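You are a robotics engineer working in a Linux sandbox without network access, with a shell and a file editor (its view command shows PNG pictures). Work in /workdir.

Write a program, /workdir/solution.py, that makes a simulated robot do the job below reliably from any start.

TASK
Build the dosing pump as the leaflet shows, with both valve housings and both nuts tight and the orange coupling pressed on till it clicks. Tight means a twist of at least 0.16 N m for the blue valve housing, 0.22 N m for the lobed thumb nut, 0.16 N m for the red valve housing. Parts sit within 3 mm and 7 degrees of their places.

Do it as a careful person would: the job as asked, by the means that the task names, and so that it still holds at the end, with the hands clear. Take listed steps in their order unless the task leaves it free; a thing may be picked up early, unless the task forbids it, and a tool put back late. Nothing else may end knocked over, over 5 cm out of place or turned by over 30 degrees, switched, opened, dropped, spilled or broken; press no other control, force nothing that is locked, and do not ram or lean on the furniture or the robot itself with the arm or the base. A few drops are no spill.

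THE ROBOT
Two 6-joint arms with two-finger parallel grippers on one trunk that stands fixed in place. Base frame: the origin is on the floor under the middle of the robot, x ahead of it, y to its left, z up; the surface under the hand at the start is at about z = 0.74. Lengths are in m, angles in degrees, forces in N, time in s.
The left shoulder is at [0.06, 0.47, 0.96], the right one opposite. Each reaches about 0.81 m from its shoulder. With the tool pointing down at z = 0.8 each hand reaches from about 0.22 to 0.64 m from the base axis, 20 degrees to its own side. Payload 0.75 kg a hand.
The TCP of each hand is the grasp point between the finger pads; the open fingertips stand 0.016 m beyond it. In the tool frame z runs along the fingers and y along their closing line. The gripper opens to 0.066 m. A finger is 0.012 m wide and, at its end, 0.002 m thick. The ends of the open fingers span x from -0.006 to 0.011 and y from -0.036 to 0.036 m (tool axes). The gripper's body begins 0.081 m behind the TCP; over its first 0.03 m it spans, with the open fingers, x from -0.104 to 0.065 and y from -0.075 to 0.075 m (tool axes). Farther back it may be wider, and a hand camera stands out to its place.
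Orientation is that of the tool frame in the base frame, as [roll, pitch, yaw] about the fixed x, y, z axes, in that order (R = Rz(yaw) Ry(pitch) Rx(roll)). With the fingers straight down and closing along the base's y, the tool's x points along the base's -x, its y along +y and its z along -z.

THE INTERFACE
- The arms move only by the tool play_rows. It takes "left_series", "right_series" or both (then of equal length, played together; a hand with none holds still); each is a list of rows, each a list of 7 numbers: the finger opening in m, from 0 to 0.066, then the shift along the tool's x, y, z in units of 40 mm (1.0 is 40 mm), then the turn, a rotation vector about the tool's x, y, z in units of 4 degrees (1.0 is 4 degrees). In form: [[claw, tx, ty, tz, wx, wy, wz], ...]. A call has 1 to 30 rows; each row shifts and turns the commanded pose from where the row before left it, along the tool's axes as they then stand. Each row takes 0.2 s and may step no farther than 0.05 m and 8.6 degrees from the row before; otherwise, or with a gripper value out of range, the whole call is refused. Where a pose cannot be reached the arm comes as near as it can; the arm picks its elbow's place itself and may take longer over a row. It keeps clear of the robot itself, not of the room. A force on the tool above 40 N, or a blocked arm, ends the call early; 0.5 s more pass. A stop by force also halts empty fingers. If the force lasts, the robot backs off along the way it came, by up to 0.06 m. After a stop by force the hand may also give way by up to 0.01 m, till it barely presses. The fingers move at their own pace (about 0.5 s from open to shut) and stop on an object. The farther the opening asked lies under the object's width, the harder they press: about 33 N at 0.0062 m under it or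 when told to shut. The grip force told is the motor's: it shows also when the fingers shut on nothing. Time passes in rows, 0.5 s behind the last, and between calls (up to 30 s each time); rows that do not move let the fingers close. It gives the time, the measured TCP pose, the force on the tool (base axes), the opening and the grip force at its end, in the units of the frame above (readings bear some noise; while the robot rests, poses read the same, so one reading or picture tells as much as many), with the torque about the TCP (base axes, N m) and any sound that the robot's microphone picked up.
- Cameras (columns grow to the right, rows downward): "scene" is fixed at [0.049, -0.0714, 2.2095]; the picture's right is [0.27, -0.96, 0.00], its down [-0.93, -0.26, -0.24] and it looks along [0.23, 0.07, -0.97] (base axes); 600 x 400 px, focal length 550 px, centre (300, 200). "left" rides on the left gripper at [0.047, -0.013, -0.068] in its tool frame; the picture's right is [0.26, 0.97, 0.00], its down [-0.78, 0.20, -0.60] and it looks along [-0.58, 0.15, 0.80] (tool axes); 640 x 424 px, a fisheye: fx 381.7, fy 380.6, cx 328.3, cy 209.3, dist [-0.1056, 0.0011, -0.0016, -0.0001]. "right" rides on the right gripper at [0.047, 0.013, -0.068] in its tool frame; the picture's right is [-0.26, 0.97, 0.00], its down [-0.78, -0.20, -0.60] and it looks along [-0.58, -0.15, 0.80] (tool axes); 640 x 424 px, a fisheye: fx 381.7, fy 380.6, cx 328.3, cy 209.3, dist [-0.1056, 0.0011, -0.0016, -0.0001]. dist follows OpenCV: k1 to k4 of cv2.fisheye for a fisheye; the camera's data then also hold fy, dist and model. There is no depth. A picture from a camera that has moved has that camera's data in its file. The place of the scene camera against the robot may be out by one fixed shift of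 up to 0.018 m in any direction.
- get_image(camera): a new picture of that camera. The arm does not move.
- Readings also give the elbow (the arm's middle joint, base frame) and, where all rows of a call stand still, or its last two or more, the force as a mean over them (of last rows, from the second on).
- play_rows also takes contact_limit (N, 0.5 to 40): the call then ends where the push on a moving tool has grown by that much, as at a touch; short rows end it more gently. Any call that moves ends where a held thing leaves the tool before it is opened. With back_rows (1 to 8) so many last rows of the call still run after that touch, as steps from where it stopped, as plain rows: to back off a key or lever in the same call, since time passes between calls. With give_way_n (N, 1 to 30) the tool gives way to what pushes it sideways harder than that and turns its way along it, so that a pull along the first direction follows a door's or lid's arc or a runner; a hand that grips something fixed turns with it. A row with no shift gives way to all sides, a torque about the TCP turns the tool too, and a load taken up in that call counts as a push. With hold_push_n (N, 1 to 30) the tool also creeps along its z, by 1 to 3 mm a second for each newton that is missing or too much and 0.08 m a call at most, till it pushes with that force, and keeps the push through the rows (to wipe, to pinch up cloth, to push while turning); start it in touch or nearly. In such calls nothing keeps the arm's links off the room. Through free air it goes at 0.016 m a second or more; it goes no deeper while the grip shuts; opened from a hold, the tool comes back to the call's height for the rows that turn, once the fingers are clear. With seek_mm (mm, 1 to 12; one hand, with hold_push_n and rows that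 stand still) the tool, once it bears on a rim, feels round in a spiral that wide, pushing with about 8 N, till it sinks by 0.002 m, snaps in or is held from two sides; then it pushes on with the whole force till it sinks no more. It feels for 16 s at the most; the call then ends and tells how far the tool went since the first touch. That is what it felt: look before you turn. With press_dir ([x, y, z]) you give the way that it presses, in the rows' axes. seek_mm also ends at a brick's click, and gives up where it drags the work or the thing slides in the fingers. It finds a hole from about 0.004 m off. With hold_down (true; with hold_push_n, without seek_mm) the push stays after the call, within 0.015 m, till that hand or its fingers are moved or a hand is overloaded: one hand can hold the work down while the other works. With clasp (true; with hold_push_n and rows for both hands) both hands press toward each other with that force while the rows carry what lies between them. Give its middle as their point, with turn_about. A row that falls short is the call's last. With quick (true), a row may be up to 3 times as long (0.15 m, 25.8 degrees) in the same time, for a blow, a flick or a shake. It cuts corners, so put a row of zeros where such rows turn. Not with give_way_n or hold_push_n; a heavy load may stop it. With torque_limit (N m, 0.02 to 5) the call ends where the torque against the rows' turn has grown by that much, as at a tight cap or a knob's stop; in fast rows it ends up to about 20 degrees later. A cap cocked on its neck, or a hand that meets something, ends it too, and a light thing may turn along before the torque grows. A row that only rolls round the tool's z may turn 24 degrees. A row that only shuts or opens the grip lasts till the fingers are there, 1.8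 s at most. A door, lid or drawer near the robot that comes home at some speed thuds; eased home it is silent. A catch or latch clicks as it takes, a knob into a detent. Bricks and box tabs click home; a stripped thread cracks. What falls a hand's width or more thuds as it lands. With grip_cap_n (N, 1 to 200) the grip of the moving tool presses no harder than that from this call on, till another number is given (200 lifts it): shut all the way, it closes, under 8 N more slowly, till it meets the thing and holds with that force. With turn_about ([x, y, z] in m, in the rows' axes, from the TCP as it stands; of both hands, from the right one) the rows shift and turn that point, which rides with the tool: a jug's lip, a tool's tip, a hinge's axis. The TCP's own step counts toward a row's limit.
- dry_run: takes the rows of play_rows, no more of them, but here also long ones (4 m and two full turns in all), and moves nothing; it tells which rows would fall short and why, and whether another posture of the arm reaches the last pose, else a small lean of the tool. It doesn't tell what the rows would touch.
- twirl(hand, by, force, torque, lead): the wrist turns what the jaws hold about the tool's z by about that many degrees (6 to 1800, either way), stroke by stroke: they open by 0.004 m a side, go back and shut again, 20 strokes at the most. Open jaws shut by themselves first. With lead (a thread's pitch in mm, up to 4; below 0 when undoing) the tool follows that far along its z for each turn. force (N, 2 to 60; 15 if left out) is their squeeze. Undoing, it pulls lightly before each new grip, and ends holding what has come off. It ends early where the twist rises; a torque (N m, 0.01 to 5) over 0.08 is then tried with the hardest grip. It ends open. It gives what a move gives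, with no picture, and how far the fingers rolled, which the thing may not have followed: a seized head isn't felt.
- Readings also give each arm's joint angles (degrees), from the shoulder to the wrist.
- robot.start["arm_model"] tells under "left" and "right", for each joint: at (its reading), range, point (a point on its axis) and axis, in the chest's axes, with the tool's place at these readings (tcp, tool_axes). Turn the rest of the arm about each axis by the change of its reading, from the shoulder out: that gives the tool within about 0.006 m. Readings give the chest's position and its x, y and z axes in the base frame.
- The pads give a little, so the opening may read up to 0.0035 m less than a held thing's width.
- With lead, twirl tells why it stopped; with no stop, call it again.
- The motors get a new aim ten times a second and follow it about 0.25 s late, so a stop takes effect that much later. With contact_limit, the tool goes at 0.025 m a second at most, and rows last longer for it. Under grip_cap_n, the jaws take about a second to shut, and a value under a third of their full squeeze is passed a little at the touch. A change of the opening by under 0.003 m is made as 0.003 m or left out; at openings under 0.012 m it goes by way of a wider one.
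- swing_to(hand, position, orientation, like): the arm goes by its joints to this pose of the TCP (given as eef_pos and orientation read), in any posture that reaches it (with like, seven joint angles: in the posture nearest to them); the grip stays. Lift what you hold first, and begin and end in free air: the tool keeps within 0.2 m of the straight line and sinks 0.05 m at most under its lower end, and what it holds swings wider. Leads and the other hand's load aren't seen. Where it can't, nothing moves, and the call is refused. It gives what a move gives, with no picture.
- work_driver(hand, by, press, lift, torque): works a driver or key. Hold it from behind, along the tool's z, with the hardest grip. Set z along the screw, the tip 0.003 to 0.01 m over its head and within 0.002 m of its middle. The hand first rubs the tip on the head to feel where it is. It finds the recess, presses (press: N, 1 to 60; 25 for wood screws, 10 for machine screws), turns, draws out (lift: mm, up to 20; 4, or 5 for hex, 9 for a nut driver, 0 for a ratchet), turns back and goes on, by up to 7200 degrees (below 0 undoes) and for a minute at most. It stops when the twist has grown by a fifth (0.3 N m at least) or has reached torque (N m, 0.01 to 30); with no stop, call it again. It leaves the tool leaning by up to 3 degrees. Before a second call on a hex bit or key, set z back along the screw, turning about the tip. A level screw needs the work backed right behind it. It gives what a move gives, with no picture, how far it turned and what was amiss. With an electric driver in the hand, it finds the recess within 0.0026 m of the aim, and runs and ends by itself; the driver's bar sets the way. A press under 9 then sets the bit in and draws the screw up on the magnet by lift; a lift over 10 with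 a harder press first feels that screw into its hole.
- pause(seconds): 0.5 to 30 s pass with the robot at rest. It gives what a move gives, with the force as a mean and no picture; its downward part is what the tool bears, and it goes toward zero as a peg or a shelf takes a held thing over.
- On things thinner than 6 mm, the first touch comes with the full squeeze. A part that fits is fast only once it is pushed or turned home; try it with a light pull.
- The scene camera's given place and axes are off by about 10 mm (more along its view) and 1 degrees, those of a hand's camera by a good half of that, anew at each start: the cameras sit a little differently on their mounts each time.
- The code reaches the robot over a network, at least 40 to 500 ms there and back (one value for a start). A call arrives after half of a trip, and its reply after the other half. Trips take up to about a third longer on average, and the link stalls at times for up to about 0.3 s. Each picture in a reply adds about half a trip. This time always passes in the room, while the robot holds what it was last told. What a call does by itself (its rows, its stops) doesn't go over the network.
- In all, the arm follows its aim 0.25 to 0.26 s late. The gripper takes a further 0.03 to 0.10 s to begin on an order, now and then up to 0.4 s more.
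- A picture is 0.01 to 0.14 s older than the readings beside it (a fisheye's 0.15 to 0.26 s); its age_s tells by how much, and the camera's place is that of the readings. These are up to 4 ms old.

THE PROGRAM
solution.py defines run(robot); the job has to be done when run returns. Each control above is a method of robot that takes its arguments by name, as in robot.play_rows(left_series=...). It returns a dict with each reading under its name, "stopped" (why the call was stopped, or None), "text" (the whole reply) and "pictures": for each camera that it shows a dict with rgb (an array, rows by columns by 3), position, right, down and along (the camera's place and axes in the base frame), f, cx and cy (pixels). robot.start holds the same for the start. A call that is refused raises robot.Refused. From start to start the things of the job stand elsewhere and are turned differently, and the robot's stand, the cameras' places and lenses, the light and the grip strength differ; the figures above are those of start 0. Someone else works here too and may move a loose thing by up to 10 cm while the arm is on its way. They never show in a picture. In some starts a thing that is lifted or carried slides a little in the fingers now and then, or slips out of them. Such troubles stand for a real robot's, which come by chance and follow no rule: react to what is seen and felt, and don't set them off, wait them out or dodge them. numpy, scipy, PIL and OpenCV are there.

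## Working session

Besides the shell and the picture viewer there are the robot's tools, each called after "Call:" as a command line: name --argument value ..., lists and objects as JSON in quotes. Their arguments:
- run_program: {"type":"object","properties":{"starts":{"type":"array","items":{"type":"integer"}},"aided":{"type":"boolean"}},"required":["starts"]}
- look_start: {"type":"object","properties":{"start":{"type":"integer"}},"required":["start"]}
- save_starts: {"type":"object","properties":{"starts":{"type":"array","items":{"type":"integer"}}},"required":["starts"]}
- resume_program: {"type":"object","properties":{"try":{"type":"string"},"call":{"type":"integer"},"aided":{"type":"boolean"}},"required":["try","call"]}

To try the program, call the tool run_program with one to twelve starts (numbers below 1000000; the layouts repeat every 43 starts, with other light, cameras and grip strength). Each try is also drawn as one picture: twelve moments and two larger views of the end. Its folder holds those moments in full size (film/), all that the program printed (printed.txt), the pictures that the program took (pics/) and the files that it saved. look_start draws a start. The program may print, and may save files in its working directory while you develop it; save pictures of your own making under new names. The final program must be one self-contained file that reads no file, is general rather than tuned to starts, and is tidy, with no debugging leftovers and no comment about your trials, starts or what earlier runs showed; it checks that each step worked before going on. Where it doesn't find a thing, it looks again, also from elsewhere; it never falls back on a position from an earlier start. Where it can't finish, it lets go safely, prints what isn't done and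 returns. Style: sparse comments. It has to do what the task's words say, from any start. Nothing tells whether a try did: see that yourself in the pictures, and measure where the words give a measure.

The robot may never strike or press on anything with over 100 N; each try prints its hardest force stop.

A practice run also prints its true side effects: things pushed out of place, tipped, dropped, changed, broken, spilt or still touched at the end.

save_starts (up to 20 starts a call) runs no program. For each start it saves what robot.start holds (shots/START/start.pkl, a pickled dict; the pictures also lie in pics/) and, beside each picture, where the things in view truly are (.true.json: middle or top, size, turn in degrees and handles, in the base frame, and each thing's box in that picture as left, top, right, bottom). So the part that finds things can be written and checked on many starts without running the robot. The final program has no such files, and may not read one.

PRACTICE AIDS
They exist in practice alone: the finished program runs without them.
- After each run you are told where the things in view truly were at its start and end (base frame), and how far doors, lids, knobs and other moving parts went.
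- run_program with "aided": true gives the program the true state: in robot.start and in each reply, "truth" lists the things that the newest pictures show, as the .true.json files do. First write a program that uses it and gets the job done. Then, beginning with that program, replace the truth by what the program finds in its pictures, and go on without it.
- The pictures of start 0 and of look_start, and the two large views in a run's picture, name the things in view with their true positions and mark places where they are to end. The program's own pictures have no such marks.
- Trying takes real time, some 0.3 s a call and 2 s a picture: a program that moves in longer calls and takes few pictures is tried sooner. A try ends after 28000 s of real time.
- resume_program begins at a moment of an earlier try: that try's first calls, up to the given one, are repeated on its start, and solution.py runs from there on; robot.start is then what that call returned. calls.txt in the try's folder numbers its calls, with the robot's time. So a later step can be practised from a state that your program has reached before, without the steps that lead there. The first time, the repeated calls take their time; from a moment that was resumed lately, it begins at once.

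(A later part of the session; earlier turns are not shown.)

```bash
cd /workdir; ls; ls dev; wc -l src/*; cat dev/kin.py
```

```text
dev
pics
runs
shots
solution.py
src
src_034
src_041
start0
ba0.py
ba1.py
ba2.py
ba3.py
base.py
build.sh
cases034.pkl
col.py
deadline
e1.py
e2.py
e_tmp.py
ed.py
exp1.py
exp2.py
exp3.py
exp4.py
exp5.py
exp6.py
exp7.py
exp8.py
fake.py
fit0.py
geo.py
jumps.py
kin.py
lg.sh
m.py
m2.py
m_drop.py
mkset.py
mont.py
offline.py
plot.py
r_base.py
resurvey.py
rp.py
sol.py
sv0.pkl
sv1.pkl
sv10.pkl
sv11.pkl
sv12.pkl
sv13.pkl
sv14.pkl
sv15.pkl
sv16.pkl
sv17.pkl
sv18.pkl
sv19.pkl
sv2.pkl
sv3.pkl
sv4.pkl
sv5.pkl
sv50.pkl
sv51.pkl
sv52.pkl
sv53.pkl
sv54.pkl
sv6.pkl
sv7.pkl
sv8.pkl
sv9.pkl
t_ball.py
t_base.py
t_cov.py
t_dims.py
t_find.py
t_grasp.py
t_hold.py
t_hover.py
t_look.py
t_plan.py
t_prof.py
t_seal.py
t_shape.py
t_side.py
t_sv.py
t_syn.py
t_tmp.py
t_x.py
tr.py
tru.py
v1.py
v2.py
v_base.py
wrap.py
x1.py
   116 src/a_geometry.py
   150 src/b_shapes.py
   301 src/c_vision.py
   318 src/d_arm.py
   283 src/e_find.py
   140 src/f_room.py
   215 src/g_plan.py
   781 src/h_job.py
  2304 total
# runs the whole job on an ideal robot, without vision
from rp import *
import re
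BLANK={}
class KArm(Arm):
    def band(s,q): return np.zeros(6)
    def allows(s,p): return True
    def put(s,q):
        s.joints=np.clip(q,JOINT_LOW-4*DEG,JOINT_HIGH+4*DEG); s.read=s.motor_pose(s.joints); s.lag=np.zeros(6); s.force=np.zeros(3); s.moment=np.zeros(3)
        if s.asked>0: s.opening=s.asked
    def command(s,aims,speed=40,rest=0,**o):
        job=s.job
        if len(aims)>1 and not o and s.job.travelling:
            room=job.room(s.held); pts=laden(s,s.opening); path=[s.joints]+list(aims); c=[]
            for a,b in zip(path,path[1:]):
                for q in np.linspace(a,b,int(abs(b-a).max()/(2*DEG))+2): c.append(room.clearance(s.true_at(q),pts))
            inner=np.array(c); free=np.flatnonzero(inner>=5)
            if len(free) and inner[free[0]:free[-1]+1].min()<3: job.log.append('<<graze>>')
        s.put(aims[-1]); return True
    def press(s,*a,**k): pass
    def grip(s,opening,rows=1,**o):
        s.asked=float(np.clip(opening,0,OPEN)); s.opening=s.asked if s.asked>0 else s.job.width
    def bear(s,f,p): s.reply={**s.reply,'text':'snap'}; return True
    def look(s):
        v=BLANK[s.name]; v.arm=s; v.read,v.joints=s.read,s.joints
        if v.opening!=s.opening: v.opening=s.opening; v.settle()
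        v=copy(v); v.locate()
        if s.held: s.held.pose=v.tool@s.grasp
        return v
class P1:
    score=own=1; gone=False
    def __init__(s,*a): pass
sol.Patch=P1; sol.Traced=lambda *a:None; sol.where=lambda *a:''; sol.stage=lambda *a:None
class KJob(Job):
    travelling=False; width=30
    def travel(s,arm,T):
        s.travelling=True
        try: super().travel(arm,T)
        except Trouble as t:
            if 'out of reach' not in str(t): s.log.append(f'<{t}>')
            raise
        finally: s.travelling=False
    def confirm(s,*a): return 1
    def check_hold(s,arm): return arm.look()
    def locate(s,view):
        b,o=s.pump(); P=apply(b.pose,b.shape.outline(apply(inv(b.pose),view.eye),3*view.scale(b.middle))[0]); n=int(view.shows(P,o).sum()*0.8)
        if n<110: s.log.append(f'n{n}')
        return n*(n>40)
    def gauge(s,*a): return 0,1
    def pick(s,body,move):
        s.width=GRIPS[body.kind][0]
        s.log.append(f"{body.kind}{'' if move.site.on_base else '~' if is_lying(move.site.pose) else '*'}{move.arm.name[0].upper()}{move.cost:.0f}/{np.arctan2(move.grip[:3,2]@np.cross(move.grip[:3,1],UP),-move.grip[2,2])/DEG:.0f}")
        super().pick(body,move)
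    def drag_base(s,d): s.width=33; s.log.append(f'DRAG{d[:2].round()}'); super().drag_base(d)
    def lower(s,arm,goal,depth): arm.approach(goal@inv(arm.grasp),arm.grasp[:3,3]); return True
    def screw(s,body,*a,**k): s.width=GRIPS[body.kind][0]; s.log.append('('); s.count=0; super().screw(body,*a,**k); s.log.append(')')
    def stroke(s,arm,body,angle,near):
        super().stroke(arm,body,angle,False); s.log.append('%.0f'%(angle/DEG)); s.count=getattr(s,'count',0)+1
        if s.count>1 and s.log.count('(')>s.log.count(')'): body.turned=max(body.turned,FIRST_NUT); return 1
        return 0
def load_k(path):
    d=pickle.load(open(path,'rb')); job=KJob.__new__(KJob); job.__dict__.update(d['job']); job.missed=[]; job.log=[]; job.taken=[]
    job.loose=[Body(*b[:2]) for b in d['loose']]; job.fitted=[]; job.base=Body(*d['base'][:2]); job.arms=[]; job.origin=job.base.pose; job.strays=[]
    for st in d['arms']:
        a=KArm.__new__(KArm); a.__dict__.update(st); a.job=job; job.arms.append(a)
        if a.name not in BLANK:
            p=f'/workdir/start0/pics/000_{a.name}'; pic=json.load(open(p+'.json')); pic['rgb']=cv2.imread(p+'.png')[...,::-1].copy(); v=BLANK[a.name]=View(a,pic); v.colour['mat'][:]=True; v.opening=-1
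    job.todo={k:list(v[0]) for k,v in STEPS.items()}
    return job
def play(job,name,full=False):
    t0=time.time(); sol.note=lambda *a:job.log.append(f'<<{a[1]}>>') if a[0]=='TROUBLE' else None
    try: job.build()
    except Trouble as t: job.log.append(f'<<<{t}>>>')
    job.withdraw(); L=job.log
    odd=lambda l:'<' in l or 'DRAG' in l or l[0]=='n' and l[1].isdigit() or (re.search(r'[LR](\d+)/',l) and int(re.search(r'[LR](\d+)/',l)[1])>24) or (l.isdigit() and int(l)<45)
    last=lambda i:[l for l in L[:i] if '/' in l][-1:] 
    print(name,job.origin[:2,3].round(),'%.0fs'%(time.time()-t0),sum('*' in l or '~' in l for l in L),*(L if full else [''.join(last(i))*(l[0] in '<n' or l.isdigit())+':'+l for i,l in enumerate(L) if odd(l)][:14]),flush=True)
def scatter(seed):
    rng=np.random.default_rng(seed); job=load_k(f'sv{rng.integers(20)}.pkl'); old=job.loose; job.loose=[]
    b=job.base.middle; ok=cv2.distanceTransform(np.uint8(job.room().maps[0]==TABLE),cv2.DIST_L2,5)*CELL
    for o in sorted(old,key=lambda o:-o.shape.radius):
        while True:
            p=np.array([max(b[0]+rng.uniform(-190,225),207),b[1]*0.5+rng.uniform(-440,440)])
            r=o.shape.radius if o.kind!='red' else 40; far=min(length(p-[60,470]),length(p-[60,-470]))
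            if far>730 or ok[cell(p)]<r+16: continue
            if any(length(q.middle[:2]-p)<r+(q.shape.radius if q.kind!='red' else 40)+20 for q in job.loose): continue
            if o.kind in('yoke','piston','barrel','gland','nut') and far>700 or o.kind=='yoke' and length(p-[60,-470])>560: continue
            break
        job.loose.append(Body(o.kind,lying('red',p,rng.uniform(0,6.28)) if o.kind=='red' else standing(p,rng.uniform(-1.5,1.5) if o.kind=='yoke' else 0)))
    return job
if __name__=='__main__':
    for s in sys.argv[1:]:
        if s[0]=='s': play(scatter(int(s[1:].rstrip('f'))),s,s[-1]=='f')
        else: play(load_k(f'sv{s.rstrip("f")}.pkl'),s,s[-1]=='f')
```

```bash
cd /workdir; cat src/a_geometry.py src/d_arm.py
```

```text
"""Builds the dosing pump. Lengths are in mm and angles in radians, except in the robot's calls."""
import time
from contextlib import suppress
from copy import copy
from functools import cached_property
from itertools import islice, product, takewhile

import cv2
import numpy as np
from scipy import ndimage
from scipy.optimize import linear_sum_assignment
from scipy.spatial.transform import Rotation

TABLE = 740.0
DEG = np.pi / 180
UP = np.array([0.0, 0.0, 1.0])


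class Trouble(Exception):
    """A step that did not work out."""


# ---------------------------------------------------------------- geometry

def frame(p=(0, 0, 0), R=np.eye(3)):
    T = np.eye(4)
    T[:3, :3], T[:3, 3] = R, p
    return T


def inv(T):
    return frame(-T[:3, :3].T @ T[:3, 3], T[:3, :3].T)


def apply(T, P):
    return np.asarray(P) @ T[:3, :3].T + T[:3, 3]


def rot_z(a):
    c, s = np.cos(a), np.sin(a)
    return np.array([[c, -s, 0], [s, c, 0], [0, 0, 1]])


def rot_y(a):
    c, s = np.cos(a), np.sin(a)
    return np.array([[c, 0, s], [0, 1, 0], [-s, 0, c]])


def rot(v):
    return cv2.Rodrigues(np.array(v, float))[0]


def rotvec(R):
    return Rotation.from_matrix(R).as_rotvec()


def nudged(T, x):
    """T shifted by x[:3] and turned by x[3:] about its own origin, both in the outer axes."""
    return frame(T[:3, 3] + x[:3], rot(x[3:]) @ T[:3, :3])


def shifted(T, d):
    return frame(T[:3, 3] + d, T[:3, :3])


def swung(T, centre, angle):
    """T turned about the upright through centre."""
    return frame(centre, rot_z(angle)) @ frame(-centre) @ T


def gap(A, B):
    """The nudge that takes A to B."""
    return np.r_[B[:3, 3] - A[:3, 3], rotvec(B[:3, :3] @ A[:3, :3].T)]


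def front(items):
    return items[0]


def length(v):
    return np.linalg.norm(v, axis=-1)


def unit(v):
    return v / (length(v)[..., None] + 1e-12)


def cross(a, b):
    return a[..., [1, 2, 0]] * b[..., [2, 0, 1]] - a[..., [2, 0, 1]] * b[..., [1, 2, 0]]


def wrap(a):
    return (a + np.pi) % (2 * np.pi) - np.pi


def lean(T):
    return np.arccos(np.clip(T[2, 2], -1, 1))


def is_lying(T):
    return abs(T[2, 2]) < 0.5


def heading(v):
    return np.arctan2(v[1], v[0])


def pointing(azimuth, tilt):
    """Tool axes: fingers down, tilted toward the azimuth, closing level, the camera behind."""
    return rot_z(azimuth) @ rot_y(np.pi - tilt)


def spread(shift, turn):
    return np.r_[np.ones(3) * shift, np.ones(3) * turn * DEG]


# ---------------------------------------------------------------- arms

UPPER_ARM, FOREARM, HAND = np.array([59.55, 0, 300.0]), 300.0, 200.0
JOINT_LOW = np.array([-170, -95, 20, -150, 12, -168]) * DEG
JOINT_HIGH = np.array([170, 67.5, 165, 150, 122, 168]) * DEG
FRICTION = np.array([0.12, 1.0, 0.4, 0.1, 0.2, 0.15]) * DEG
STIR = np.array([0.05, 0.1, 0.13, 0.2, 0.15, 0.2]) * DEG
# How far the camera's mount, the joints' zeros and the arm's foot may be off.
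ARM_DOUBT = np.r_[spread(7, 0.5), np.array([0.6, 0.6, 0.6, 1.5, 1.5, 3]) * DEG, spread(5, 0.5)]
OPEN, SHOULDER = 66.0, np.eye(6)[1]
# How far the shoulder gives way for each mm that the arm reaches out.
SAG = 0.003 * DEG * SHOULDER
# The joints' stiffness in N mm per radian, and that of the whole arm against an upward push in N per mm.
JOINT_SPRING, STIFFNESS = np.array([140, 200, 300, 100, 160, 100]) * 1e3, 0.7


class Arm:
    def __init__(self, robot, name):
        self.robot, self.name = robot, name
        self.side = 1 if name == 'left' else -1
        start = robot.start
        self.shoulder = (np.array(start['arm_model'][name]['point'][1]) + start['chest position']) * 1000
        self.error, self.calibrated, self.mount = np.zeros(18), False, None
        self.lag, self.trace = np.zeros(6), []
        self.asked, self.held, self.grasp, self.first_grasp, self.traced = OPEN, None, None, None, None
        self.note(start)

    def note(self, reply):
        self.reply = reply
        axes = Rotation.from_euler('xyz', reply[self.name + '_orientation'], degrees=True).as_matrix()
        self.read = frame(np.array(reply[self.name + '_eef_pos']) * 1000, axes)
        signs = np.array([-self.side, 1, 1, -self.side, 1, -self.side])
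        self.joints = np.array(reply[self.name + '_joint angles'])[[0, 1, 3, 4, 5, 6]] * signs * DEG
        fine = self.motor_joints(self.read)
        if fine is not None and abs(fine - self.joints).max() < 0.3 * DEG:
            self.joints = fine
        self.opening = reply[self.name + '_grip_width'] * 1000
        self.force, self.moment = np.array(reply[self.name + '_wrist_force']), np.array(reply[self.name + '_moment'])
        return reply

    @property
    def pose(self):
        return self.true_pose(self.read, self.joints)

    @property
    def azimuth(self):
        return wrap(heading(self.pose[:, 1]) - np.pi / 2)

    @property
    def tilt(self):
        along = rot_z(-self.azimuth) @ self.pose[:3, 2]
        return np.arctan2(along[0], -along[2])

    # Kinematics: motor_ is what the readings say, true_ has the calibration applied.

    def chain(self, q):
        turret = rot_z(q[0])
        forearm = turret @ rot_y(q[1] + q[2])
        rolled = forearm @ rot_z(q[3])
        tool = rolled @ rot_y(q[4]) @ rot_z(q[5])
        elbow = self.shoulder + turret @ rot_y(q[1]) @ UPPER_ARM
        wrist = elbow + FOREARM * forearm[:, 2]
        points = np.array([self.shoulder, self.shoulder, elbow, wrist, wrist, wrist])
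        axes = np.array([UP, turret[:, 1], turret[:, 1], forearm[:, 2], rolled[:, 1], tool[:, 2]])
        return frame(wrist + HAND * tool[:, 2], tool), points, axes

    def motor_pose(self, q):
        return self.chain(q)[0]

    def motor_joints(self, T):
        w = T[:3, 3] - HAND * T[:3, 2] - self.shoulder
        upper, kink = length(UPPER_ARM), np.arctan2(UPPER_ARM[0], UPPER_ARM[2])
        c = (w @ w - upper ** 2 - FOREARM ** 2) / (2 * upper * FOREARM)
        if abs(c) > 1:
            return None
        bend = np.arccos(c)
        lift = np.arctan2(length(w[:2]), w[2]) - np.arctan2(FOREARM * np.sin(bend), upper + FOREARM * c)
        M = (rot_z(heading(w)) @ rot_y(lift + bend)).T @ T[:3, :3]
        return np.array([heading(w), lift - kink, bend + kink, heading(M[:, 2]), lean(M), np.arctan2(M[2, 1], -M[2, 0])])

    def jacobian(self, q, point):
        _, points, axes = self.chain(q)
        return np.hstack([cross(axes, point - points), axes]).T

    def foot(self):
        return nudged(frame(self.shoulder), self.error[12:]) @ frame(-self.shoulder)

    def camera(self):
        return nudged(self.mount, self.error[:6])

    def true_at(self, q):
        return self.foot() @ self.motor_pose(q + self.error[6:12])

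    def true_pose(self, read, q):
        return self.true_at(q) @ inv(self.motor_pose(q)) @ read

    def camera_slopes(self, view):
        """How the camera of this view moves with each of the errors."""
        error, slopes = self.error, []
        for step in np.eye(18) * 1e-4:
            self.error = error + step
            slopes.append(gap(view.pose, self.true_pose(view.read, view.joints) @ self.camera()) / 1e-4)
        self.error = error
        return np.array(slopes).T

    def solve(self, T):
        """The joint readings at which the tool truly is at T, or None."""
        q = self.motor_joints(inv(self.foot()) @ T)
        if q is None:
            return None
        q = q - self.error[6:12]
        return q if (q > JOINT_LOW).all() and (q < JOINT_HIGH).all() else None

    # Motion. A joint moves only once its command leads it by its friction; lag is that lead.

    def reach(self, q):
        return length((self.motor_pose(q)[:3, 3] - self.shoulder)[:2])

    def band(self, q):
        return FRICTION * np.r_[1, np.clip(0.25 + self.reach(q) / 620, 0.6, 1.25), 1, 1, 1, 1]

    def series(self, poses):
        steps = [inv(A) @ B for A, B in zip(poses, poses[1:])]
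        return {self.name + '_series': [
            [self.asked / 1000, *(s[:3, 3] / 40).tolist(), *(rotvec(s[:3, :3]) / DEG / 4).tolist()] for s in steps]}

    def rows(self, poses, **options):
        for i in range(0, len(poses) - 1, 30):
            self.note(self.robot.play_rows(**self.series(poses[i:i + 31]), **options))
            if self.reply['stopped'] or 'out of reach' in self.reply['text']:
                return False
        return True

    def allows(self, path):
        """Whether the robot would follow these joint readings without meeting itself."""
        path = np.array([self.joints, *path])
        along = np.r_[0, np.cumsum(abs(np.diff(path, axis=0)).max(1) + 1e-6)]
        poses = [self.motor_pose(np.array([np.interp(s, along, q) for q in path.T])) for s in np.linspace(0, along[-1], 31)]
        try:
            return 'fall short' not in self.robot.dry_run(**self.series(poses))['text']
        except self.robot.Refused:
            return False

    def command(self, aims, speed=40.0, rest=0, **options):
        """Takes the command through these joint angles, speed mm a row at the most."""
        last = self.joints + self.lag
        poses = [self.motor_pose(last)]
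        for aim in aims:
            count = 1
            while True:
                part = [self.motor_pose(q) for q in np.linspace(last, aim, count + 1)]
                steps = np.array([gap(A, B) for A, B in zip(part, part[1:])])
                excess = max(length(steps[:, :3]).max() / speed, length(steps[:, 3:]).max() / (8.4 * DEG))
                if excess <= 1:
                    break
                count = int(count * excess) + 1
            poses += part[1:]
            last = aim
        done = self.rows(poses + poses[-1:] * rest, **options)
        self.lag = (last - self.joints) * done
        return done

    def settle_lag(self, before):
        """A joint that has moved since then is led by just its friction."""
        moved, band = self.joints - before, self.band(self.joints)
        stirred = abs(moved) > STIR * np.where(moved * self.lag < 0, 4, 1)
        self.lag = np.where(stirred, np.sign(moved) * band, np.clip(self.lag, -1.3 * band, 1.3 * band))

    def drive(self, path, free=True, **options):
        """Runs through these joint readings."""
        aims, lag, last = [], self.lag, self.joints
        for q in path:
            lag = np.where(abs(q - last) > 0.1 * DEG, np.sign(q - last) * self.band(q), lag)
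            aims.append(q + lag - SAG * (self.reach(q) - self.reach(self.joints)))
            last = q
        done = self.command(aims, **options)
        if done and free:
            self.lag = lag
        return done

    def step(self, miss, point, sink):
        """One small move: down by sink with the whole arm, and by miss mostly with the wrist."""
        care = np.r_[1, 1, 0.5, np.ones(3) * 0.5 / DEG]
        effort = np.array([0.7, 4, 3, 0.2, 0.2, 0.1]) / DEG / (1 + abs(sink))
        A = self.jacobian(self.joints, point) * care[:, None]
        fall = np.linalg.solve(A.T @ A + np.eye(6) * (0.03 / DEG) ** 2, A[2] * care[2] * -sink)
        move = fall + np.linalg.solve(A.T @ A + np.diag(effort ** 2), A.T @ (miss * care))
        if move[1] * fall[1] < 0:
            move[1] = 0
        way = np.sign(np.r_[move[0], fall[1], move[2:]])
        slack = np.maximum(0.7 * self.band(self.joints) - way * self.lag, 0)
        slack *= np.r_[0.5, 1, 0.7, 0.5, 0.5, 0.5] * np.minimum(abs(move) / (0.1 * DEG) + SHOULDER, 1)
        before = self.joints
        done = self.command([self.joints + self.lag + move + way * slack], speed=12)
        self.settle_lag(before)
        return done

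    def approach(self, goal, point, within=1.2):
        """Comes down onto the goal in shrinking steps, minding most the point given in the tool's axes."""
        lowest, pushed, waited = np.inf, 0.0, 0
        for _ in range(30):
            here = self.pose
            miss = np.r_[apply(goal, point) - apply(here, point), gap(here, goal)[3:]]
            aside, above = length(miss[:2]), -miss[2]
            self.trace.append(np.r_[miss[:3], miss[3:] / DEG].round(1))
            if above < -4:
                self.rise(6 - above)
                lowest = np.inf
                continue
            astray = aside > within * (1 + waited / 4) or length(miss[3:]) > 2 * DEG
            if above < 0.7 and not astray:
                return True
            if above < lowest - 0.5:
                lowest, pushed = above, 0.0
            if pushed > (7 if self.held else 16) or (self.held and self.force[2] > 13) or aside > 40 or waited > 5:
                break
            sink = min(0.55 * above + 0.5, 30)
            if astray:
                sink = max(min(sink, 0.7 * above - 0.5 * aside), 0.05)
                waited += sink < 1
            pushed += sink
            if not self.step(0.7 * miss * [1, 1, 0, 1, 1, 1], apply(here, point), sink):
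                break
        return False

    def rise(self, height):
        top = shifted(self.pose, height * UP)
        for _ in range(10):
            miss = gap(self.pose, top)
            if miss[2] < 4 or not self.step(0.6 * miss * [1, 1, 0, 1, 1, 1], self.pose[:3, 3], -min(miss[2], 35)):
                return

    def swing(self, centre, angle, **options):
        """Turns the tool about the upright through centre, as far as it reaches."""
        angles = np.linspace(0, angle, int(abs(angle) / (8 * DEG)) + 2)[1:]
        path = list(takewhile(lambda q: q is not None, (self.solve(swung(self.pose, centre, a)) for a in angles)))
        return bool(path) and self.drive(path, free=self.asked > 0, **options)

    def tow(self, shift):
        """Drags what the fingers hold along the bench, then takes the pull off."""
        goal = shifted(self.pose, shift)
        for _ in range(20):
            miss = gap(self.pose, goal)
            aim = self.solve(nudged(self.pose, miss * min(0.6, 8 / length(miss[:3]))))
            if length(miss[:2]) < 4 or aim is None or not self.command([aim + self.lag], speed=6):
                break
        self.command([self.joints])

    def down(self):
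        """Straight down in the axes of the commanded pose."""
        return self.motor_pose(self.joints + self.lag)[:3, :3].T @ -UP

    def press(self, force, rows=3, **options):
        """Lets the robot push straight down by feel, or pull up with a force below zero."""
        before, way = self.joints, (np.sign(force) * self.down()).tolist()
        self.rows([np.eye(4)] * (rows + 1), hold_push_n=abs(force), press_dir=way, **options)
        self.settle_lag(before)
        if 'now the measured one' in self.reply['text']:
            self.lag = np.zeros(6)

    def bear(self, force, point, speed=12):
        """Pushes hard and straight down with a point of the tool: each joint is led as far as its load asks."""
        missing = (self.force - force * UP) * [0.6, 0.6, 1]
        lead = self.jacobian(self.joints, apply(self.read, point))[:3].T @ missing / JOINT_SPRING
        return self.command([self.joints + self.lag + lead], speed=speed, rest=3)

    def relax(self):
        """Takes the push off bit by bit, so that the hand neither drops nor jumps when it lets go."""
        ease, level = 0.5 * self.band(self.joints) * SHOULDER, self.pose[2, 3]
        for _ in range(5):
            excess = np.clip((self.force[2] - 3) / STIFFNESS, 0, 7)
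            aim, lag = self.motor_joints(shifted(self.motor_pose(self.joints + self.lag), excess * UP)), self.lag
            if aim is None:
                return
            self.command([aim - ease])
            self.lag, ease = lag - ease, 0
            if self.force[2] < 6 or self.pose[2, 3] > level + 0.6:
                return

    def grip(self, opening, rows=1, **options):
        self.asked = float(np.clip(opening, 0, OPEN))
        before = self.joints
        self.rows([np.eye(4)] * (rows + 1), **options)
        self.lag = self.lag + before - self.joints

    def hold(self, body, tool):
        """Notes how the thing sits in the tool; the fingers centre what they grip from outside."""
        self.held, self.grasp = body, inv(tool) @ body.pose
        if body.kind != 'seal':
            aside = apply(self.grasp, GRIPS[body.kind][1] * UP)[1]
            self.grasp[1, 3] += np.clip(aside, -0.5, 0.5) - aside

    def look(self):
        time.sleep(0.35)
        picture = self.robot.get_image(camera=self.name)['pictures'][self.name]
        if self.mount is None:
            self.mount = inv(self.read) @ camera_frame(picture)
        view = View(self, picture)
        if self.held:
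            self.held.pose = view.tool @ self.grasp
        return view

    def home(self):
        return np.array([self.side * 15, -18, 112, 0, 86, 0]) * DEG

    def survey_poses(self, variant=0):
        """Views over this arm's half of the bench, with the wrist turned many ways."""
        dx, dy, turn = ((0, 0, 0), (-45, 40, 35), (25, -45, -30))[variant % 3]
        for x, y, z, azimuth, tilt, roll in (
                (240, 400, 975, 15, -14, 0), (250, 520, 975, 20, -12, 0), (430, 520, 975, -35, 0, 15), (500, 330, 975, 10, 12, -15),
                (450, 170, 975, -25, 15, 12), (390, 60, 965, -60, 5, -10), (270, 90, 975, 5, -12, 0),
                (300, 190, 975, -100, -5, 15), (330, 330, 975, -70, -15, -15), (400, 230, 965, 55, -5, 10)):
            axes = pointing(self.side * (azimuth + turn) * DEG, tilt * DEG) @ rot([self.side * roll * DEG, 0, 0])
            T = frame((x + dx, self.side * (y + dy), z), axes)
            if self.solve(T) is not None:
                yield T
```

```bash
cd /workdir; cat src/b_shapes.py src/c_vision.py
```

```text
# ---------------------------------------------------------------- shapes

def ring(r, y=0.0, lobes=0.0, n=40):
    a = np.arange(n) * 2 * np.pi / n
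    r = r + lobes * np.cos(5 * a)
    return np.c_[r * np.cos(a), y + r * np.sin(a)]


def oblong(x, y):
    return np.array([[x, y], [-x, y], [-x, -y], [x, -y]], float)


def at_height(poly, z):
    return np.c_[poly, np.full(len(poly), float(z))]


class Prism:
    def __init__(self, poly, z0, z1, bevel=0.3):
        self.poly, self.z0, self.z1, self.bevel = poly, z0, z1, bevel
        along = unit(np.roll(poly, -1, 0) - poly)
        self.normal = np.c_[along[:, 1], -along[:, 0]]
        self.offset = (self.normal * poly).sum(1)
        self.outward = unit(self.normal + np.roll(self.normal, 1, 0))
        self.corners = np.vstack([at_height(poly, z0), at_height(poly, z1)])

    def edges(self, eye):
        front = self.normal @ eye[:2] > self.offset
        out = []
        for z, bevel, whole in ((self.z0 + 0.3, 0.3, eye[2] < self.z0), (self.z1 - self.bevel, self.bevel, eye[2] > self.z1)):
            p = at_height(self.poly - bevel * self.outward, z)
            out.append(np.stack([p, np.roll(p, -1, 0)], 1)[front | whole])
        if self.z1 - self.z0 < 4.5:
            return out[1:]
        limb = self.poly[front != np.roll(front, 1)]
        return out + [np.stack([at_height(limb, self.z0 + 1), at_height(limb, self.z1 - 1)], 1)]

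    def hides(self, eye, P, margin):
        normal = np.vstack([at_height(self.normal, 0), UP, -UP])
        room = np.r_[self.offset, self.z1, -self.z0] + margin - P @ normal.T
        rate = (eye - P) @ normal.T
        t = room / np.where(abs(rate) < 1e-9, 1e-9, rate)
        return np.where(rate < 0, t, 0).max(1).clip(0) < np.where(rate >= 0, t, 1).min(1).clip(None, 1)


class Shape:
    """Upright prisms, with the rims of holes and other marks as closed lines."""

    def __init__(self, prisms, marks=(), ball=0.0):
        self.prisms, self.marks, self.ball = prisms, list(marks), ball
        self.corners = np.vstack([p.corners for p in prisms])
        self.height = self.corners[:, 2].max()
        self.radius = length(self.corners[:, :2]).max()
        self.area = cv2.contourArea(cv2.convexHull(np.float32(self.corners @ rot_y(0.5)[:2].T)))

    def edges(self, eye):
        if self.ball:
            d = eye - self.ball * UP
            rim = at_height(ring(self.ball), 0) @ (rot_z(heading(d)) @ rot_y(np.arccos(unit(d)[2]))).T
            rim += self.ball * UP
            return np.stack([rim, np.roll(rim, -1, 0)], 1)
        out = [e for p in self.prisms for e in p.edges(eye)]
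        return np.vstack(out + [np.stack([m, np.roll(m, -1, 0)], 1) for m in self.marks])

    def hides(self, eye, P, margin):
        return np.any([p.hides(eye, P, margin) for p in self.prisms], 0)

    def outline(self, eye, step):
        """Points and directions along the edges that show from the eye."""
        P, along = sample(self.edges(eye), step)
        if self.ball:
            return P, along
        seen = ~self.hides(eye, P + 1.5 * unit(eye - P), -0.3)
        return P[seen], along[seen]


def sample(edges, step):
    d = edges[:, 1] - edges[:, 0]
    size = length(d)
    end = np.cumsum(size)
    s = np.arange(step / 2, end[-1], step)
    i = np.searchsorted(end, s)
    return edges[i, 1] - d[i] * ((end[i] - s) / size[i])[:, None], unit(d[i])


def turned(*steps, bores=(0, 0)):
    """A round shape from its steps (radius, bottom, top, bevel), and the bores in its top and its foot."""
    prisms = [Prism(ring(r), *rest) for r, *rest in steps]
    return Shape(prisms, [at_height(ring(r), z) for r, z in zip(bores, (prisms[-1].z1, 0)) if r])


def label(y):
    return np.array([[-30.1, y + s * 18.3, z] for s, z in ((1, 5.3), (1, 24), (-1, 24), (-1, 5.3))])


PORT_Y, ROD_Y, DECK, PORT_TOP, BOSS_TOP, ROD_TOP = 102.4, 48.1, 27.0, 40.3, 42.0, 149.3

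SHAPES = {
    'base': Shape([Prism(oblong(30, 128.3), 3.5, DECK), Prism(ring(16.7), DECK, BOSS_TOP, 1)]
                  + [Prism(ring(15.8, s * PORT_Y), DECK, PORT_TOP, 1) for s in (1, -1)]
                  + [Prism(ring(3.8, s * ROD_Y, n=16), DECK, ROD_TOP, 1) for s in (1, -1)],
                  [at_height(ring(5.5), BOSS_TOP), label(104.8), label(-104.8)]),
    'boss': turned((16.7, 0, BOSS_TOP - DECK)),
    'seat': turned((12.2, 0, 16.2), (8.6, 15.8, 20.4), bores=(0, 4.8)),
    'bore': turned((5, 2.2, 3)),
    'ball': Shape([Prism(ring(5), 0, 16), Prism(ring(7.7), 4, 12)], ball=7.9),
    'cage': turned((12.1, 0, 23.3), bores=(4.2, 9)),
    'blue': turned((20.9, 0, 44.7), (17.6, 47, 50.4), bores=(0, 17.3)),
    'red': turned((20.9, 0, 44.7), (17.6, 47, 50.4), (5, 50.4, 68), bores=(0, 17.3)),
    'seal': turned((22.5, 0, 7.5, 0.4), bores=(17.2, 0)),
    'barrel': turned((21.5, 0, 74.5), bores=(17.7, 17.7)),
    'piston': turned((16.7, 0, 19), (5.8, 19, 119.5), (4.2, 119.5, 131)),
    'gland': turned((16.5, 0, 7.7), (21.8, 7.7, 15.7), (11.8, 15.7, 34.2), bores=(6.2, 6.2)),
    'yoke': Shape([Prism(oblong(21.2, 64.2), 0, 10)],
                  [at_height(ring(r, y), 10) for r, y in ((12.4, 0), (4.5, ROD_Y), (4.5, -ROD_Y))]),
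    'spacer': turned((10.1, 0, 11.3), bores=(4.6, 4.6)),
    'nut': Shape([Prism(ring(8.6), 0, 12.5), Prism(ring(15.3, lobes=1.4), 12.5, 24, 0.5)], [at_height(ring(4.5), 0)]),
    'sleeve': turned((11, 0, 22.2), bores=(6.4, 6.4)),
    'coupling': turned((11, 0, 12), (6.9, 12, 18.2), (11, 18.2, 26.3, 1), bores=(0, 4.5)),
}

# A finger in tool axes, with y counted outward from its tip, as two convex pieces.
FINGER = [np.array([[x, y, z] for z, xs, ys in piece for x in xs for y in ys], float) for piece in (
    ((16, (-1, 10), (0, 1.5)), (-42, (-26, 21), (3, 21))),
    ((-42, (-26, 21), (3, 21)), (-50, (-31, 27), (3.5, 23)), (-62, (-33, 27), (4, 25)), (-80, (-26, 20), (5, 25))))]


def on_finger(P, side, opening):
    return (P + [0, opening / 2, 0]) * [1, side, 1]


class Body:
    def __init__(self, kind, pose, shape=None):
        self.kind, self.pose, self.shape = kind, pose, shape or SHAPES[kind]
        self.turned, self.tight, self.tried = 0.0, False, []

    @property
    def middle(self):
        return apply(self.pose, self.shape.height / 2 * UP)


def joined(base, parts):
    """One shape for the base and the parts that stand on it."""
    prisms, marks = list(base.shape.prisms), list(base.shape.marks)
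    for part in parts:
        p = apply(inv(base.pose), part.pose[:3, 3])
        prisms += [Prism(q.poly + p[:2], q.z0 + p[2], q.z1 + p[2], q.bevel) for q in part.shape.prisms]
        marks += [mark + p for mark in part.shape.marks]
    return Shape(prisms, marks)


# ---------------------------------------------------------------- pictures

def against_mat(rgb):
    """Log redness, blueness and brightness, each relative to the green mat near by."""
    log = np.log(cv2.GaussianBlur(rgb.astype(np.float32), (0, 0), 0.8) + 8)
    full = np.dstack([log[..., 0] - log[..., 1], log[..., 2] - log[..., 1], log[..., 1]])
    small = full[::4, ::4]
    u, v, w = small.transpose(2, 0, 1)
    green = (u < -0.1) & (u > -0.6) & (v < 0.12) & (v > -0.4) & (w > 3.9) & (u + v < -0.2)
    if green.sum() < 50:
        return full - np.float32([-0.3, -0.07, 5.1])
    usual = np.median(small[green], 0)
    mat = cv2.erode(np.float32(green & (length(small[..., :2] - usual[:2]) < 0.07)), np.ones((3, 3)))[..., None]
    both = np.dstack([small * mat, mat])
    near, far = cv2.GaussianBlur(both, (0, 0), 5), cv2.GaussianBlur(both, (0, 0), 18)
    wide = (far[..., :3] + 1e-3 * usual) / (far[..., 3:] + 1e-3)
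    local = (near[..., :3] + 0.02 * wide) / (near[..., 3:] + 0.02)
    return full - cv2.resize(np.float32(local), rgb.shape[1::-1])


def colours(rgb):
    u, v, w = against_mat(rgb).transpose(2, 0, 1)
    warm, dark = (u > 0.15) & (v < -0.2), (w < -0.85) & (abs(u - 0.2) < 0.3) & (abs(v - 0.15) < 0.3)
    return {'mat': (np.hypot(u, v) < 0.075) & (w > -0.85),
            'red': (u > 0.7) & (v > -0.3),
            'orange': warm & (u > 0.65) & (v < -0.3),
            'yellow': warm & (u <= 0.65),
            'blue': (v > 0.36) & (u < 0.08),
            'teal': (u < -0.2) & (abs(v) < 0.2),
            'dark': dark,
            'pale': (u > 0.065) & (u < 0.5) & (v > -0.15) & (v < 0.33) & ~dark}


class View:
    """A hand camera's picture with the readings that go with it."""

    def __init__(self, arm, picture):
        self.arm, self.joints, self.opening = arm, arm.joints, arm.opening
        self.read = camera_frame(picture) @ inv(arm.mount)
        self.f = np.array([picture['f'], picture['fy']])
        self.centre = np.array([picture['cx'], picture['cy']])
        self.dist = np.r_[np.asarray(picture['dist'])[::-1], 1]
        self.rgb = picture['rgb']
        self.size = np.array(self.rgb.shape[1::-1])
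        soft = cv2.GaussianBlur(self.rgb.astype(np.float32), (0, 0), 0.6)
        self.image = soft @ np.float32([[1 / 3, 1.8, 0], [1 / 3, -1.8, -1.8], [1 / 3, 0, 1.8]])
        self.colour = colours(self.rgb)
        self.settle()

    def locate(self):
        self.tool = self.arm.true_pose(self.read, self.joints)
        self.pose = self.tool @ self.arm.camera()
        self.eye = self.pose[:3, 3]

    def moved(self, tool):
        """The view as it would be from another pose of the tool, to tell what would show."""
        other = copy(self)
        other.pose = tool @ self.arm.camera()
        other.eye = other.pose[:3, 3]
        return other

    def settle(self):
        """Takes over the arm's present calibration."""
        self.locate()
        hidden = np.zeros(self.rgb.shape[:2], np.uint8)
        for side in (1, -1):
            for piece in FINGER:
                self.paint(hidden, apply(self.tool, on_finger(piece, side, self.opening)), bent=True)
        grow = 7 if self.arm.calibrated else 41
        self.hidden = cv2.dilate(hidden, np.ones((grow, grow), np.uint8)) > 0
        self.hidden |= ~self.within(np.mgrid[:self.size[0], :self.size[1]].T, 2)

    def cover(self, bodies):
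        for body in bodies:
            for prism in body.shape.prisms:
                P = apply(body.pose, prism.corners)
                if self.within(self.project(P)).any():
                    self.paint(self.hidden.view(np.uint8), P, bent=len(P) == 8)

    def project(self, P):
        Q = (P - self.eye) @ self.pose[:3, :3]
        r = length(Q[..., :2]) + 1e-9
        angle = np.minimum(np.arctan2(r, Q[..., 2]), 1.45)
        return Q[..., :2] * (angle * np.polyval(self.dist, angle ** 2) / r)[..., None] * self.f + self.centre

    def ground(self, uv, z):
        m = (np.asarray(uv, float) - self.centre) / self.f
        angle = bent = length(m) + 1e-9
        for _ in range(8):
            angle = bent / np.polyval(self.dist, angle ** 2)
        ray = np.concatenate([m * (np.sin(angle) / bent)[..., None], np.cos(angle)[..., None]], -1)
        ray = ray @ self.pose[:3, :3].T
        return self.eye + ray * ((z - self.eye[2]) / np.minimum(ray[..., 2], -0.05))[..., None]

    def paint(self, mask, P, origin=(0, 0), bent=False):
        if bent:
            P = (P[:, None, None] + (P[:, None] - P[:, None, None]) * np.linspace(0, 0.5, 3)[:, None]).reshape(-1, 3)
        cv2.fillConvexPoly(mask, cv2.convexHull(np.int32((self.project(P) - origin) * 8)), 1, shift=3)

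    def pick(self, mask, uv):
        i = np.clip(np.round(uv).astype(int), 0, self.size - 1)
        return mask[i[..., 1], i[..., 0]]

    def within(self, uv, border=5):
        return ((uv > border) & (uv < self.size - border)).all(-1) & (length((uv - self.centre) / self.f) < 0.88)

    def scale(self, p):
        """Millimetres per pixel at a point."""
        return length(p - self.eye) / self.f[0]

    def shows(self, P, others=()):
        uv = self.project(P)
        seen = self.within(uv) & ~self.pick(self.hidden, uv)
        for body in others:
            to = body.middle - self.eye
            near = length(cross(unit(P - self.eye), to)) < np.hypot(body.shape.radius, body.shape.height / 2) + 2
            near &= seen
            if near.any():
                back = inv(body.pose)
                eye, Q = apply(back, self.eye), apply(back, P[near])
                seen[near] = ~body.shape.hides(eye, Q + 2.5 * unit(eye - Q), 0.7)
        return seen

    @cached_property
    def to_edges(self):
        """For each of eight directions, how far each pixel is from an edge that runs across it."""
        soft = cv2.GaussianBlur(self.image, (0, 0), 0.7)
        dx, dy = (cv2.Sobel(soft, -1, *order, scale=0.25) for order in ((1, 0), (0, 1)))
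        ways = np.float32([(np.cos(a), np.sin(a)) for a in np.arange(8) * np.pi / 8])
        slopes = np.array([length(c * dx + s * dy) for c, s in ways])
        least, out = np.maximum(0.85 * slopes.max(0), 8), []
        for slope, way in zip(slopes, ways):
            beside = np.maximum(*(ndimage.shift(slope, sign * way[::-1], order=1) for sign in (1, -1)))
            out.append(cv2.distanceTransform(np.uint8(slope < np.maximum(least, beside)), cv2.DIST_L2, 3))
        return np.array(out)

    def across(self, P, along):
        """The normals in the picture of lines through these points."""
        return unit(self.project(P + 0.1 * along) - self.project(P))[:, ::-1] * [1, -1]

    def nearness(self, uv, normal, width):
        """How near each pixel is to an edge with that normal; neutral where the view is blocked."""
        way = np.round(np.arctan2(normal[:, 1], normal[:, 0]) * 8 / np.pi).astype(int) % 8
        u, v = np.clip(np.round(uv).astype(int), 0, self.size - 1).transpose(2, 0, 1)
        return np.where(self.hidden[v, u], 0.3, np.exp(-0.5 * (self.to_edges[way, v, u] / width) ** 2))

    def seek_edges(self, P, along, reach):
        """For each point, the normal of its line in the picture, the nearest edge on it and its strength."""
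        uv, normal = self.project(P), self.across(P, along)
        tangent = normal[:, ::-1] * [-1, 1]
        t = np.arange(-reach - 1.5, reach + 1.51, 0.5)
        profile = 0
        for aside in (-0.8, 0, 0.8):
            p = np.float32((uv + aside * tangent)[:, None] + t[:, None] * normal[:, None])
            profile = profile + cv2.remap(self.image, p[..., 0], p[..., 1], cv2.INTER_LINEAR) / 3
        slope, t = length(profile[:, 4:] - profile[:, :-4]), t[3:-3]
        peak = (slope[:, 1:-1] >= slope[:, :-2]) & (slope[:, 1:-1] > slope[:, 2:])
        worth = np.sqrt(slope[:, 1:-1]) * peak * np.exp(-0.7 * (t / reach) ** 2)
        i, j = np.arange(len(P)), worth.argmax(1)
        a, b, c = slope[i, j], slope[i, j + 1], slope[i, j + 2]
        off = t[j] + np.clip(0.25 * (a - c) / np.minimum(a - 2 * b + c, -1e-6), -0.5, 0.5)
        return normal, uv + off[:, None] * normal, b * peak[i, j]


def camera_frame(picture):
    u, _, v = np.linalg.svd(np.array([picture['right'], picture['down'], picture['along']]).T)
    return frame(np.array(picture['position']) * 1000, u @ v)


class Sight:
    """The edges of one thing as found in one picture."""

    def __init__(self, view, pose, P, along, reach):
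        self.view, self.expected = view, len(P)
        self.P, self.along, self.normal, self.found = P, along, P[:, :2], P[:, :2]
        if len(P):
            normal, found, strength = view.seek_edges(apply(pose, P), along @ pose[:3, :3].T, reach)
            good = strength > 7
            self.P, self.along, self.normal, self.found = P[good], along[good], normal[good], found[good]
        self.weight = np.ones(len(self.P))

    @classmethod
    def of(cls, view, body, reach, others=()):
        P, along = body.shape.outline(apply(inv(body.pose), view.eye), 3 * view.scale(body.middle))
        seen = view.shows(apply(body.pose, P), [b for b in others if b is not body])
        return cls(view, body.pose, P[seen], along[seen], reach)

    def miss(self, pose):
        return ((self.view.project(apply(pose, self.P)) - self.found) * self.normal).sum(1)

    def reweigh(self, pose, width):
        self.weight = 1 / (1 + (self.miss(pose) / width) ** 2) ** 2

    def support(self, pose):
        return (abs(self.miss(pose)) < 1.0).sum() / max(self.expected, 30)

    def equations(self, pose):
        """Normal equations for a nudge of the thing."""
        P = apply(pose, self.P)
        uv = self.view.project(P + 0.05 * np.vstack([np.zeros(3), np.eye(3)])[:, None])
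        slope = ((uv[1:] - uv[0]) * self.normal).sum(-1).T / 0.05
        J = np.hstack([slope, cross(P - pose[:3, 3], slope)])
        weighted = J.T * self.weight
        return weighted @ J, -weighted @ ((uv[0] - self.found) * self.normal).sum(1)


class Traced:
    """A thing's outline just as one picture shows it, free of the model's small faults."""

    def __init__(self, view, body, others):
        sight, self.height = Sight.of(view, body, 3, others), body.shape.height
        miss = sight.miss(body.pose)
        across = at_height(sight.normal, 0) @ view.pose[:3, :3].T @ body.pose[:3, :3]
        sight.P = sight.P + across
        P = sight.P - across * (1 + miss / (sight.miss(body.pose) - miss))[:, None]
        self.P, self.along = P[abs(miss) < 2.5], sight.along[abs(miss) < 2.5]

    def outline(self, eye, step):
        return self.P, self.along


def scan(view, body, others, spins, slides, width):
    """The poses, out of so many turns and a grid of slides, in which the thing's outline best meets the edges."""
    P, along = body.shape.outline(apply(inv(body.pose), view.eye), 5 * view.scale(body.middle))
    P, along = apply(body.pose, P), along @ body.pose[:3, :3].T
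    seen = np.flatnonzero(view.shows(P, others))
    if len(seen) < 10:
        return []
    P, along, flat = P[seen[::len(seen) // 250 + 1]], along[seen[::len(seen) // 250 + 1]], slides.reshape(-1, 3)
    score = np.array([view.nearness(view.project(apply(spin, P) + flat[:, None]),
                                    view.across(apply(spin, P), along @ spin[:3, :3].T), width).mean(1) for spin in spins])
    score = score.reshape(len(spins), *slides.shape[:2])
    peaks = np.flatnonzero(score == ndimage.maximum_filter(score, (3, 5, 5)))
    return [shifted(spins[i // len(flat)] @ body.pose, flat[i % len(flat)])
            for i in peaks[np.argsort(-score.flat[peaks])][:5]]


def fit(views, body, doubt, others=(), reaches=(6, 3, 2), hinge=None):
    """Moves the body onto its edges; doubt says how far it may be off along and about the hinge's axes."""
    start, A = body.pose, np.eye(6)
    if hinge is not None:
        A[:3, 3:] = cross(np.eye(3), hinge[:3, 3] - start[:3, 3]).T
        A = np.kron(np.eye(2), hinge[:3, :3].T) @ A
    prior = A.T @ np.diag(1 / doubt ** 2) @ A
    for reach in reaches:
        sights = [Sight.of(view, body, reach, others) for view in views]
        for width in (reach, reach / 2, reach / 2.5):
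            H, b = prior.copy(), prior @ gap(body.pose, start)
            for sight in sights:
                sight.reweigh(body.pose, width)
                dH, db = sight.equations(body.pose)
                trust = 1 / (1 + len(sight.P) / 60)
                H, b = H + trust * dH, b + trust * db
            body.pose = nudged(body.pose, np.linalg.solve(H, b))
    return sights


def match(view, body, others, doubt, span, turns=(0,)):
    """Seeks the thing within span of its pose; tells how well its edges agree, how many do, and its pose."""
    others, scale = [b for b in others if b is not body], view.scale(body.middle)

    def settled(pose, reaches):
        probe = Body(body.kind, pose, body.shape)
        sight = fit([view], probe, doubt, others, reaches)[0]
        moved = gap(body.pose, probe.pose)
        cost = 0.003 * length(moved[:2]) + (body.kind == 'base') * abs(moved[5]) * 22 / np.sqrt(len(sight.P) + 1)
        return sight.support(probe.pose) - cost, len(sight.P), probe.pose

    step = max(2.5 * scale, span / 14)
    line = np.arange(-int(span / step), int(span / step) + 1) * step
    poses = scan(view, body, others, [swung(np.eye(4), body.middle, a) for a in turns],
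                 np.array([[(x, y, 0) for y in line] for x in line]), max(2.0, 0.6 * step / scale))
    best = max((settled(pose, (6, 4, 2.5)) for pose in [body.pose] + poses), key=front)
    steps = 1.4 * np.array([(1, 0, 0), (-1, 0, 0), (0, 1, 0), (0, -1, 0)])
    return max([best] + [settled(shifted(best[2], step), (3, 2.5)) for step in steps], key=front)


def track(view, body, others, hinge, most):
    """A held thing's pose: as before, unless the edges that tell two poses apart show that it slid or tipped."""
    P, along, tips = body.shape.P, body.shape.along, body.kind != 'ball'

    def settled(pose, doubt):
        probe = Body(body.kind, pose, body.shape)
        return fit([view], probe, np.array(doubt), others, (5, 3, 2.5), hinge)[0].support(probe.pose), probe.pose

    def edges(pose):
        Q = apply(pose, P)
        uv, normal = view.project(Q), view.across(Q, along @ pose[:3, :3].T)
        return uv, normal, view.shows(Q, others), view.nearness(uv[None], normal, 1.5)[0]

    def favour(pose):
        (uv, normal, seen, near), (uv1, _, seen1, near1) = edges(stay), edges(pose)
        telling = seen & seen1 & (abs(((uv1 - uv) * normal).sum(1)) > 2.5)
        return (near1 - near)[telling].sum() / (telling.sum() + 20)

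    support, stay = settled(body.pose, [0.2, 0.3, 0.4, 0.003, 0.01, 0.003])
    spins = [hinge @ frame(R=rot_y(tip * DEG)) @ inv(hinge) for tip in (range(-24, 25, 2) if tips else [0])]
    poses = scan(view, body, others, spins, np.arange(4, -most, -1.0)[:, None, None] * UP, 2.5)
    found = [settled(pose, [0.4, 0.3, 2, 0.004, 0.05 if tips else 0.004, 0.004]) for pose in poses]
    return max([(0.33, support, stay)] + [(favour(pose), s, pose) for s, pose in found if s > support], key=front)
```

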